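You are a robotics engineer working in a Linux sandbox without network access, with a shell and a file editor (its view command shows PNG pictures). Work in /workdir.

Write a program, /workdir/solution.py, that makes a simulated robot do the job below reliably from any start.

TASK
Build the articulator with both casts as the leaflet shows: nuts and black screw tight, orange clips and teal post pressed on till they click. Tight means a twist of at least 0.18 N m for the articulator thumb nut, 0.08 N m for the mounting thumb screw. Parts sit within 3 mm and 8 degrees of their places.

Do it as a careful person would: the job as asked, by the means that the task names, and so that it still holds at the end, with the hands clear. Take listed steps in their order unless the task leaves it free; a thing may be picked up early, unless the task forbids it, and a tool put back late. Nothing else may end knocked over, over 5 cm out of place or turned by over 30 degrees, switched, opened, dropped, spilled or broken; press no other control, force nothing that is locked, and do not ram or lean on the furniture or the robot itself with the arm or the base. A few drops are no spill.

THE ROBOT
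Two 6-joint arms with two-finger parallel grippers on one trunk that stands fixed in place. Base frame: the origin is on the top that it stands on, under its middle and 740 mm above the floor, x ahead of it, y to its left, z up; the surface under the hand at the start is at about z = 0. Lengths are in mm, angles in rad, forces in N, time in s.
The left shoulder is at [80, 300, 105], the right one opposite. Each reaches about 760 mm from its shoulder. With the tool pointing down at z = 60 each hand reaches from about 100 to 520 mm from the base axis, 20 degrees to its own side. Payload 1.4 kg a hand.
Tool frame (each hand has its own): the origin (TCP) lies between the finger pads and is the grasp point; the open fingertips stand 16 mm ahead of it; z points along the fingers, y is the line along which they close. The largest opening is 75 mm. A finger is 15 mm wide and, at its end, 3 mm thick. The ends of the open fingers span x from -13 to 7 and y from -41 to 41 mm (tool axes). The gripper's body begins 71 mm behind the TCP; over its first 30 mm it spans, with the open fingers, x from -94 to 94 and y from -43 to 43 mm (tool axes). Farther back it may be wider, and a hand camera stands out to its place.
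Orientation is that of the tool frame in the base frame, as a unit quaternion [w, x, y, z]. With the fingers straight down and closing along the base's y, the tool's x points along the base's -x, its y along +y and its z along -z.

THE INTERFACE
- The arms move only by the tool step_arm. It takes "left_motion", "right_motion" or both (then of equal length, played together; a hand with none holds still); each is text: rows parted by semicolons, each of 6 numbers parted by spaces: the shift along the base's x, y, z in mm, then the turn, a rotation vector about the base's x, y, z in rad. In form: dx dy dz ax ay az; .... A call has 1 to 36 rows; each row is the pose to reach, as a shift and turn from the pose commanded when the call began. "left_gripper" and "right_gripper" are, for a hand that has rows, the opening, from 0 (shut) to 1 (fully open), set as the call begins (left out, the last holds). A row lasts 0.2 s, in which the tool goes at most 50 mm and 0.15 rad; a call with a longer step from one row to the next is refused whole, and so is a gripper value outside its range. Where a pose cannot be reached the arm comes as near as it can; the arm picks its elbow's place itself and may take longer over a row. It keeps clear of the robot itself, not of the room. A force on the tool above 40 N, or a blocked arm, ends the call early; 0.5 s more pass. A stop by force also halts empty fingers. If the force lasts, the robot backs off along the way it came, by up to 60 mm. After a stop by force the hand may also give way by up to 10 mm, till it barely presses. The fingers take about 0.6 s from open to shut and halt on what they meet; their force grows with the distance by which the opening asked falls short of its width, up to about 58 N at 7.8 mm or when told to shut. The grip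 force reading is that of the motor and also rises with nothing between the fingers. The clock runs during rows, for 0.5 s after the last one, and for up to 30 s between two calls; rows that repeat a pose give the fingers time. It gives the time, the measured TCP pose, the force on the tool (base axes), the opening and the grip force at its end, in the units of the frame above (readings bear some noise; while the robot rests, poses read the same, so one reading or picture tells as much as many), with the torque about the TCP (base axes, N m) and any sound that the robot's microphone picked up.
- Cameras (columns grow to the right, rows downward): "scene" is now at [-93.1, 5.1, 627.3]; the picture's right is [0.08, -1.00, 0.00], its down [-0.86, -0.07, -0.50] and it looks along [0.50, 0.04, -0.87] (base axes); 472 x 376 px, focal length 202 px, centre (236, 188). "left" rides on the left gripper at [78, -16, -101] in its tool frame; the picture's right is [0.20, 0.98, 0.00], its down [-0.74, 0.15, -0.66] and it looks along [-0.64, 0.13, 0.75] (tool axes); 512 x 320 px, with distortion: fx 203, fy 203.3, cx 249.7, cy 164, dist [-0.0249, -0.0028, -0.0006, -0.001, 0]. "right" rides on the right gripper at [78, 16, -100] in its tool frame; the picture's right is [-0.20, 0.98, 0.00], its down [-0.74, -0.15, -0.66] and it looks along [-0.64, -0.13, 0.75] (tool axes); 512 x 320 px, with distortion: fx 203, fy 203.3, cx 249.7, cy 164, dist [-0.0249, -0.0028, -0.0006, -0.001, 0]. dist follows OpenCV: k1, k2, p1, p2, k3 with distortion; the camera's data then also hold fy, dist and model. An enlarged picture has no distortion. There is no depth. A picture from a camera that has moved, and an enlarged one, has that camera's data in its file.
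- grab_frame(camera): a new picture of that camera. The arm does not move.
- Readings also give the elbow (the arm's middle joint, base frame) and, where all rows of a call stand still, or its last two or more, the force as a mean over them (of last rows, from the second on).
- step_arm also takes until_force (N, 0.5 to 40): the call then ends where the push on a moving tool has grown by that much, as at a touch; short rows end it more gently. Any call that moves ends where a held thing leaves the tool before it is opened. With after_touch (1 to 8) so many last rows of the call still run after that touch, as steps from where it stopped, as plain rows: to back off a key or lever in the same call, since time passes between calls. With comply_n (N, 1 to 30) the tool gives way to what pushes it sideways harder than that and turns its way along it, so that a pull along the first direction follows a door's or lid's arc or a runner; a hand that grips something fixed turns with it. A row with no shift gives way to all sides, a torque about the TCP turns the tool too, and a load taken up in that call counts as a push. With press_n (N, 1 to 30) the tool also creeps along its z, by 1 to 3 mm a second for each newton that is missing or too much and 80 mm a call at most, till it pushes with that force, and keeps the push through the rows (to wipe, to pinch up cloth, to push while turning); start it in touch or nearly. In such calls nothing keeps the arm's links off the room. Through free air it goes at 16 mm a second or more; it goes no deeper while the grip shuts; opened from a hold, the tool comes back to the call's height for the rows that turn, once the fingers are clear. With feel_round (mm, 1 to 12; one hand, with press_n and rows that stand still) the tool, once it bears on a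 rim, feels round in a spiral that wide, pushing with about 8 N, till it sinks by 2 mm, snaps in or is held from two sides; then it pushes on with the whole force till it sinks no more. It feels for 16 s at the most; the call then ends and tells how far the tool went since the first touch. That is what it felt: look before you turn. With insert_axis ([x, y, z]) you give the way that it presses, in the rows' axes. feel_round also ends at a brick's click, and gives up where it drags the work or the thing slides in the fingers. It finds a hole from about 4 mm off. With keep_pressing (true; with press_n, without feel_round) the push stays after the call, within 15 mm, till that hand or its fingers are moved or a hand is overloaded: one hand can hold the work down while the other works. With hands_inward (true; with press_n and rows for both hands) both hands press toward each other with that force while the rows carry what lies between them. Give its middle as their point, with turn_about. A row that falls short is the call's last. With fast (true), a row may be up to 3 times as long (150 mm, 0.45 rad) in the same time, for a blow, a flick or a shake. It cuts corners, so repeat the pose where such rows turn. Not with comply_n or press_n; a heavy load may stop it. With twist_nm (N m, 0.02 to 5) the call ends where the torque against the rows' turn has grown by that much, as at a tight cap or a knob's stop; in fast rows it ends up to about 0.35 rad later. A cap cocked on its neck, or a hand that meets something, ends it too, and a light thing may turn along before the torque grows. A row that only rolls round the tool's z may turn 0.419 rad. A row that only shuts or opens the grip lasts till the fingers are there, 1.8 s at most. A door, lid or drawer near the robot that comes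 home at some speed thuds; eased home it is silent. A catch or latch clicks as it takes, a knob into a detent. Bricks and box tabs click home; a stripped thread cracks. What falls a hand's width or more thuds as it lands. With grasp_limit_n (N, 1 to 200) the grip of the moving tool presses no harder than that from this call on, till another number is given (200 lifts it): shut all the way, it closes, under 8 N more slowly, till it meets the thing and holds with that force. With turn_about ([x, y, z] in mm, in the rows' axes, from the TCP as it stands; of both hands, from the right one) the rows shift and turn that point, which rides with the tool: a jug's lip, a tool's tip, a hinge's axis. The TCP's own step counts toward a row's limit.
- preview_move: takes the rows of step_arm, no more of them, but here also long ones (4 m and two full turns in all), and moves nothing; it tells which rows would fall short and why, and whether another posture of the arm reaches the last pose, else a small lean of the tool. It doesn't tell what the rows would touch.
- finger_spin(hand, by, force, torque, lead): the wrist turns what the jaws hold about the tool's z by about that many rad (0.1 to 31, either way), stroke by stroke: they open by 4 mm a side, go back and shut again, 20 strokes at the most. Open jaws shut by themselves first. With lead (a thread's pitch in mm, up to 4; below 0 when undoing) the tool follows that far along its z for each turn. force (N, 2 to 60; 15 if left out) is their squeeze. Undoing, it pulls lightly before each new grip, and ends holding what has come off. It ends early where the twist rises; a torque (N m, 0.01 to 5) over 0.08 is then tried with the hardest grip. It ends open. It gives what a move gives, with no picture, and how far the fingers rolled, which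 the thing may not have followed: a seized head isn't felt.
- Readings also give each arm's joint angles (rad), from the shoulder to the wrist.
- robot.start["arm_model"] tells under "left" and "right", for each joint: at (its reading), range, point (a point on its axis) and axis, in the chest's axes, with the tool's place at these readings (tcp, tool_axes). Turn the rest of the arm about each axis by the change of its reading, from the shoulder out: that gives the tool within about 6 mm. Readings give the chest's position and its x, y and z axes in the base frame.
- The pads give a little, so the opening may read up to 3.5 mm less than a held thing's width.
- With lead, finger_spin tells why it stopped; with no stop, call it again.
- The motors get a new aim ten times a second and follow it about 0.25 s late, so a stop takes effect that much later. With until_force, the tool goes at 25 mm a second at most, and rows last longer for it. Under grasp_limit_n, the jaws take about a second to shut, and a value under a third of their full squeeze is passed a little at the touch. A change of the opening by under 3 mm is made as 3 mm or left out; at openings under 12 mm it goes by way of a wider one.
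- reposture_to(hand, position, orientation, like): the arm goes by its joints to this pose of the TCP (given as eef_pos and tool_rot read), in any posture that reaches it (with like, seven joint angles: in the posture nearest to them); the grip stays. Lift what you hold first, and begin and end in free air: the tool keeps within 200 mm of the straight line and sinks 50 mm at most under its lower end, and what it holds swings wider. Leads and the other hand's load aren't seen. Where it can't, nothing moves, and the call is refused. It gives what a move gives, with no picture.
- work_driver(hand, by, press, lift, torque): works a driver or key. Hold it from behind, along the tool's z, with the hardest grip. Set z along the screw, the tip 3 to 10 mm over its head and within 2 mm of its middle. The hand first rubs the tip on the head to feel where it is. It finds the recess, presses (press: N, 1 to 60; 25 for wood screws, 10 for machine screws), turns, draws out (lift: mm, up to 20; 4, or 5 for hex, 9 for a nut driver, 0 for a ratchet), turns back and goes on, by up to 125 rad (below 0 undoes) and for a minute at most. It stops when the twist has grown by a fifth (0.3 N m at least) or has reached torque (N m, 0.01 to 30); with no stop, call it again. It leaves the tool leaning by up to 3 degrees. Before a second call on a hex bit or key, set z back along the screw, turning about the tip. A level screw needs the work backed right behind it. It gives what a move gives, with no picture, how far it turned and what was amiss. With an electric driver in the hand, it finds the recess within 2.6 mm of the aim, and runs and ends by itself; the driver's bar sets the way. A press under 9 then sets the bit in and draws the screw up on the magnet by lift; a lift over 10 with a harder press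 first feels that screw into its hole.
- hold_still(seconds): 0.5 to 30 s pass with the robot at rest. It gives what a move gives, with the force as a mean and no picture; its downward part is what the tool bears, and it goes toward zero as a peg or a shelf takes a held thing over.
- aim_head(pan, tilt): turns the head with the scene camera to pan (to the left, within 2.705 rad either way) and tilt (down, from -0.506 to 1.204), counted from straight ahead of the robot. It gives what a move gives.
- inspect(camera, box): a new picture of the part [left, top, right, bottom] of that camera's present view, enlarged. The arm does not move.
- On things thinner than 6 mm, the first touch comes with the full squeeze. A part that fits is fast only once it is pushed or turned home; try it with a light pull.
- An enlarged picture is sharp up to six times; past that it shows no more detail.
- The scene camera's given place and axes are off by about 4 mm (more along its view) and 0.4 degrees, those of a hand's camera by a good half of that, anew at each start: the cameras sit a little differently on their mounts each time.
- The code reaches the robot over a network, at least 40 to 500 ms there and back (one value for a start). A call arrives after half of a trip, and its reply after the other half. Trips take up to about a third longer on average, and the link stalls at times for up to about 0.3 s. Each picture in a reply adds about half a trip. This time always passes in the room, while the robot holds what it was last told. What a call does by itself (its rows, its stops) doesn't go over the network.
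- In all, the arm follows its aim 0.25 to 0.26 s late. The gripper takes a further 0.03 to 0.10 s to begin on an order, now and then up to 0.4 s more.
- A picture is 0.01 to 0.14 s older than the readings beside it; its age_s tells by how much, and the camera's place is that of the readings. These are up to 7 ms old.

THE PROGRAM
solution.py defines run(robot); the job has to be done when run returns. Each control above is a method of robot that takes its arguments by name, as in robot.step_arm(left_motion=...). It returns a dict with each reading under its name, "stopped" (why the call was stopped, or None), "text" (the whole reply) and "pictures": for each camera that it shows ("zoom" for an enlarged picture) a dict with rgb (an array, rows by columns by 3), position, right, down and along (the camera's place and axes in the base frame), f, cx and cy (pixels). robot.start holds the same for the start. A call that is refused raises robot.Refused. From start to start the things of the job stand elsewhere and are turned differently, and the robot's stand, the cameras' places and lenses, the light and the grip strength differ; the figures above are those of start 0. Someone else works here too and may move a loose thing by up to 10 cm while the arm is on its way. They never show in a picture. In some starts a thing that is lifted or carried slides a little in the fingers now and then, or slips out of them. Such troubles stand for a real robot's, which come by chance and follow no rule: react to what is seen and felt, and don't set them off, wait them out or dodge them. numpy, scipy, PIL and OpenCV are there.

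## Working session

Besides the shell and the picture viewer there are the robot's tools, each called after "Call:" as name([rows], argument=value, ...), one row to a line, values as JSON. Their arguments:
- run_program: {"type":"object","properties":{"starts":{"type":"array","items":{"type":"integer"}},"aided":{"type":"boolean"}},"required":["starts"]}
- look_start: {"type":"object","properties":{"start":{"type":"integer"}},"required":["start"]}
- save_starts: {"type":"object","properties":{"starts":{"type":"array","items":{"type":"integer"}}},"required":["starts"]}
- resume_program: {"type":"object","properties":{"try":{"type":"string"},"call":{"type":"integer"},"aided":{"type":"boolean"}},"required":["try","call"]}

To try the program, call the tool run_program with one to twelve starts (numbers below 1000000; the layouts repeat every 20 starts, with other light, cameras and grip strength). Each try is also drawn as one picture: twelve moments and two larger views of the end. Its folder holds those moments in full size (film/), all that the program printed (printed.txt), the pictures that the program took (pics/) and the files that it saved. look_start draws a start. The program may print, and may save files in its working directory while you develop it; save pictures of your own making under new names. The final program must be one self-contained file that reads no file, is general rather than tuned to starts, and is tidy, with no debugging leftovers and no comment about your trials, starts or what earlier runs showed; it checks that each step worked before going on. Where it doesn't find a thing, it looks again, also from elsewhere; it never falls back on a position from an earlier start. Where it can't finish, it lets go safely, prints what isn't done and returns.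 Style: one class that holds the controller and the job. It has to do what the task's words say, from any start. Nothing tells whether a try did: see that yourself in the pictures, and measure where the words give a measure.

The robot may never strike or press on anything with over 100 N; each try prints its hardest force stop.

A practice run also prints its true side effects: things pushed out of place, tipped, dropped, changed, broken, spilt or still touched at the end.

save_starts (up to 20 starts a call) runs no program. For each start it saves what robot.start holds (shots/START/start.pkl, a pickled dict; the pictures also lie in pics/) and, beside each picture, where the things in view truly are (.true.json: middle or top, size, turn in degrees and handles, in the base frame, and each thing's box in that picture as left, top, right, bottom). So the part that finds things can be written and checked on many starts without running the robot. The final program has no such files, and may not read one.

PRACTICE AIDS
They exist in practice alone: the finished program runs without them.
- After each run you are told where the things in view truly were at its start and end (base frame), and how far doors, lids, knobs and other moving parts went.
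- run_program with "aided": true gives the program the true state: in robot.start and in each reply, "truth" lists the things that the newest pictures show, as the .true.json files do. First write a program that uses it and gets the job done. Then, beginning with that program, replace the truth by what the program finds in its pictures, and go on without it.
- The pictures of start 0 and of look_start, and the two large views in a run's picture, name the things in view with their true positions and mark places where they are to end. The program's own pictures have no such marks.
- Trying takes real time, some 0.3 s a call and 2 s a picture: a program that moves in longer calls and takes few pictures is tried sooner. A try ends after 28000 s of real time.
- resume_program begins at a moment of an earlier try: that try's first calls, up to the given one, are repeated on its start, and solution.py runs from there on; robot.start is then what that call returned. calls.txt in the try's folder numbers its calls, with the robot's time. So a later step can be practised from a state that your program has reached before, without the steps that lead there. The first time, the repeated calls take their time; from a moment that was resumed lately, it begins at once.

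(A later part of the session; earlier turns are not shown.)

View /workdir/dev/ends_62_69.png

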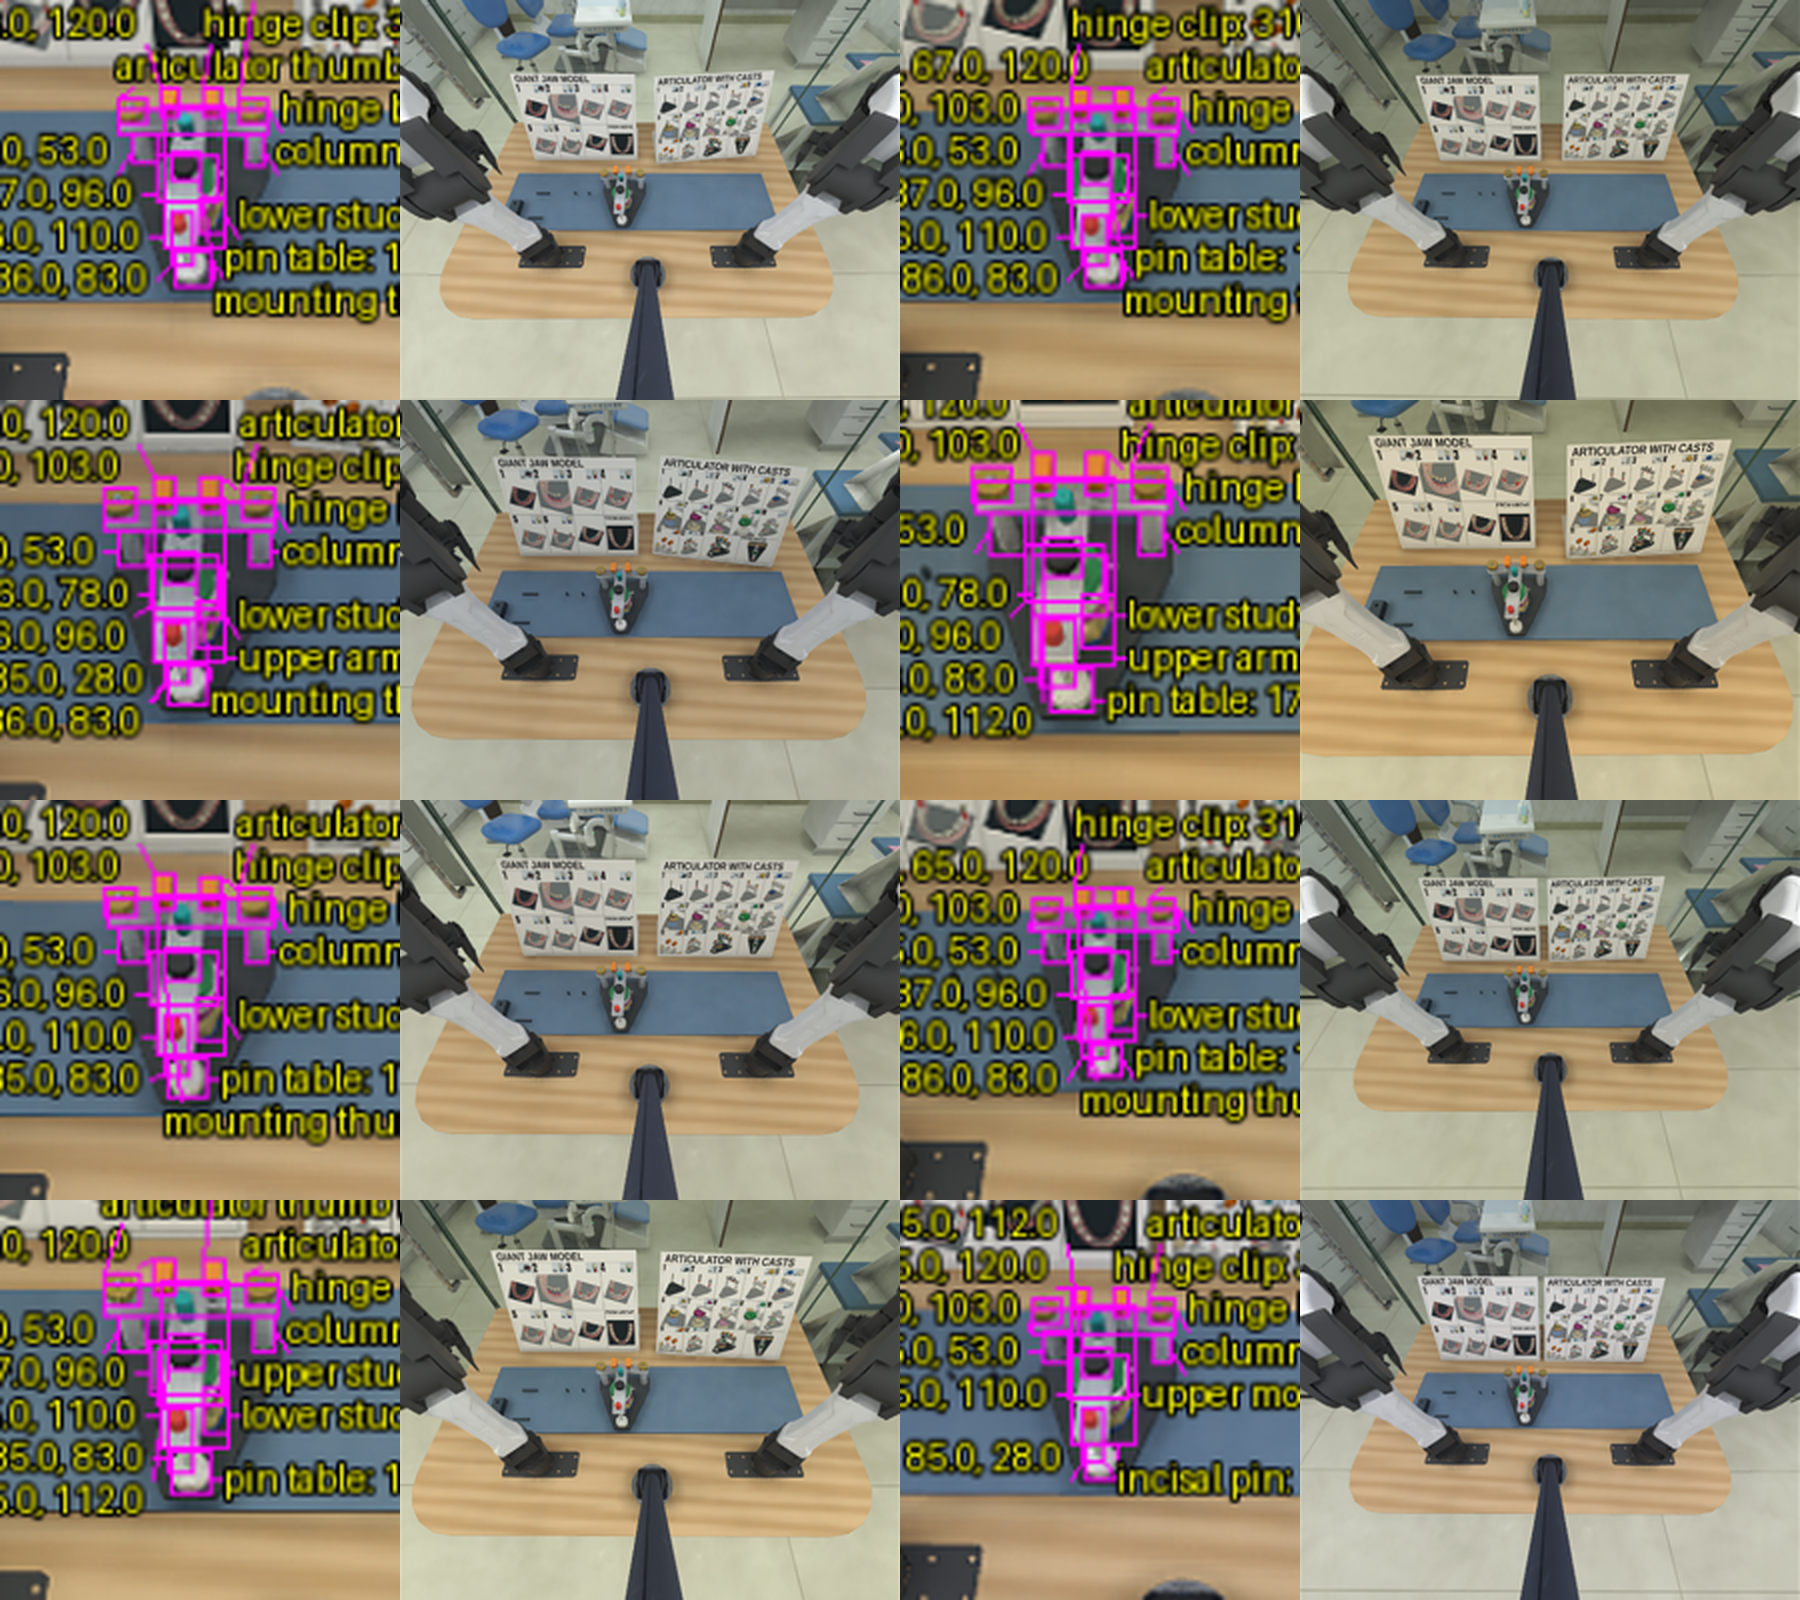

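View /workdir/runs/049_start65/film.png

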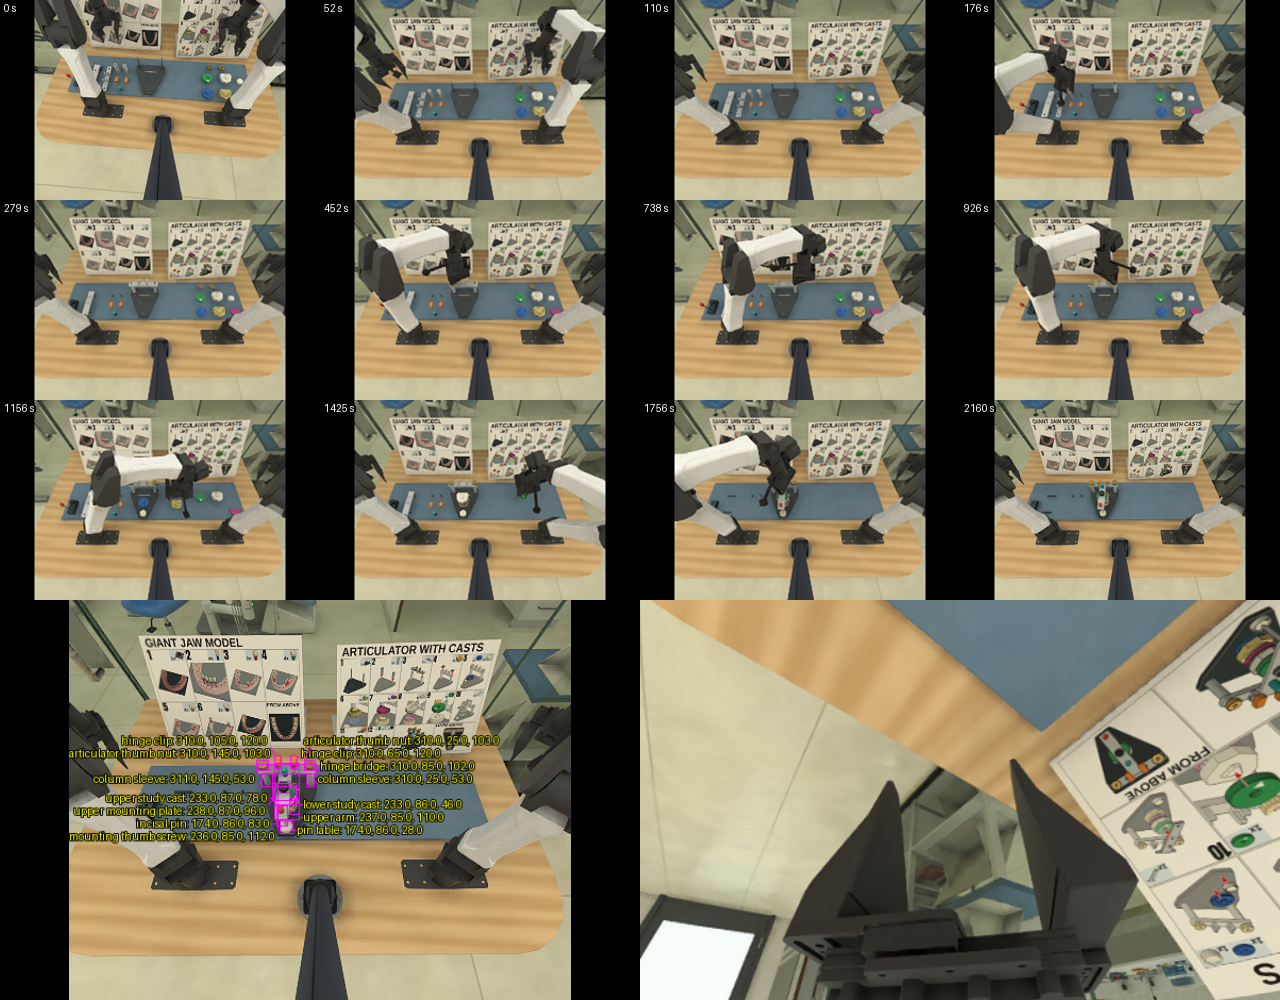

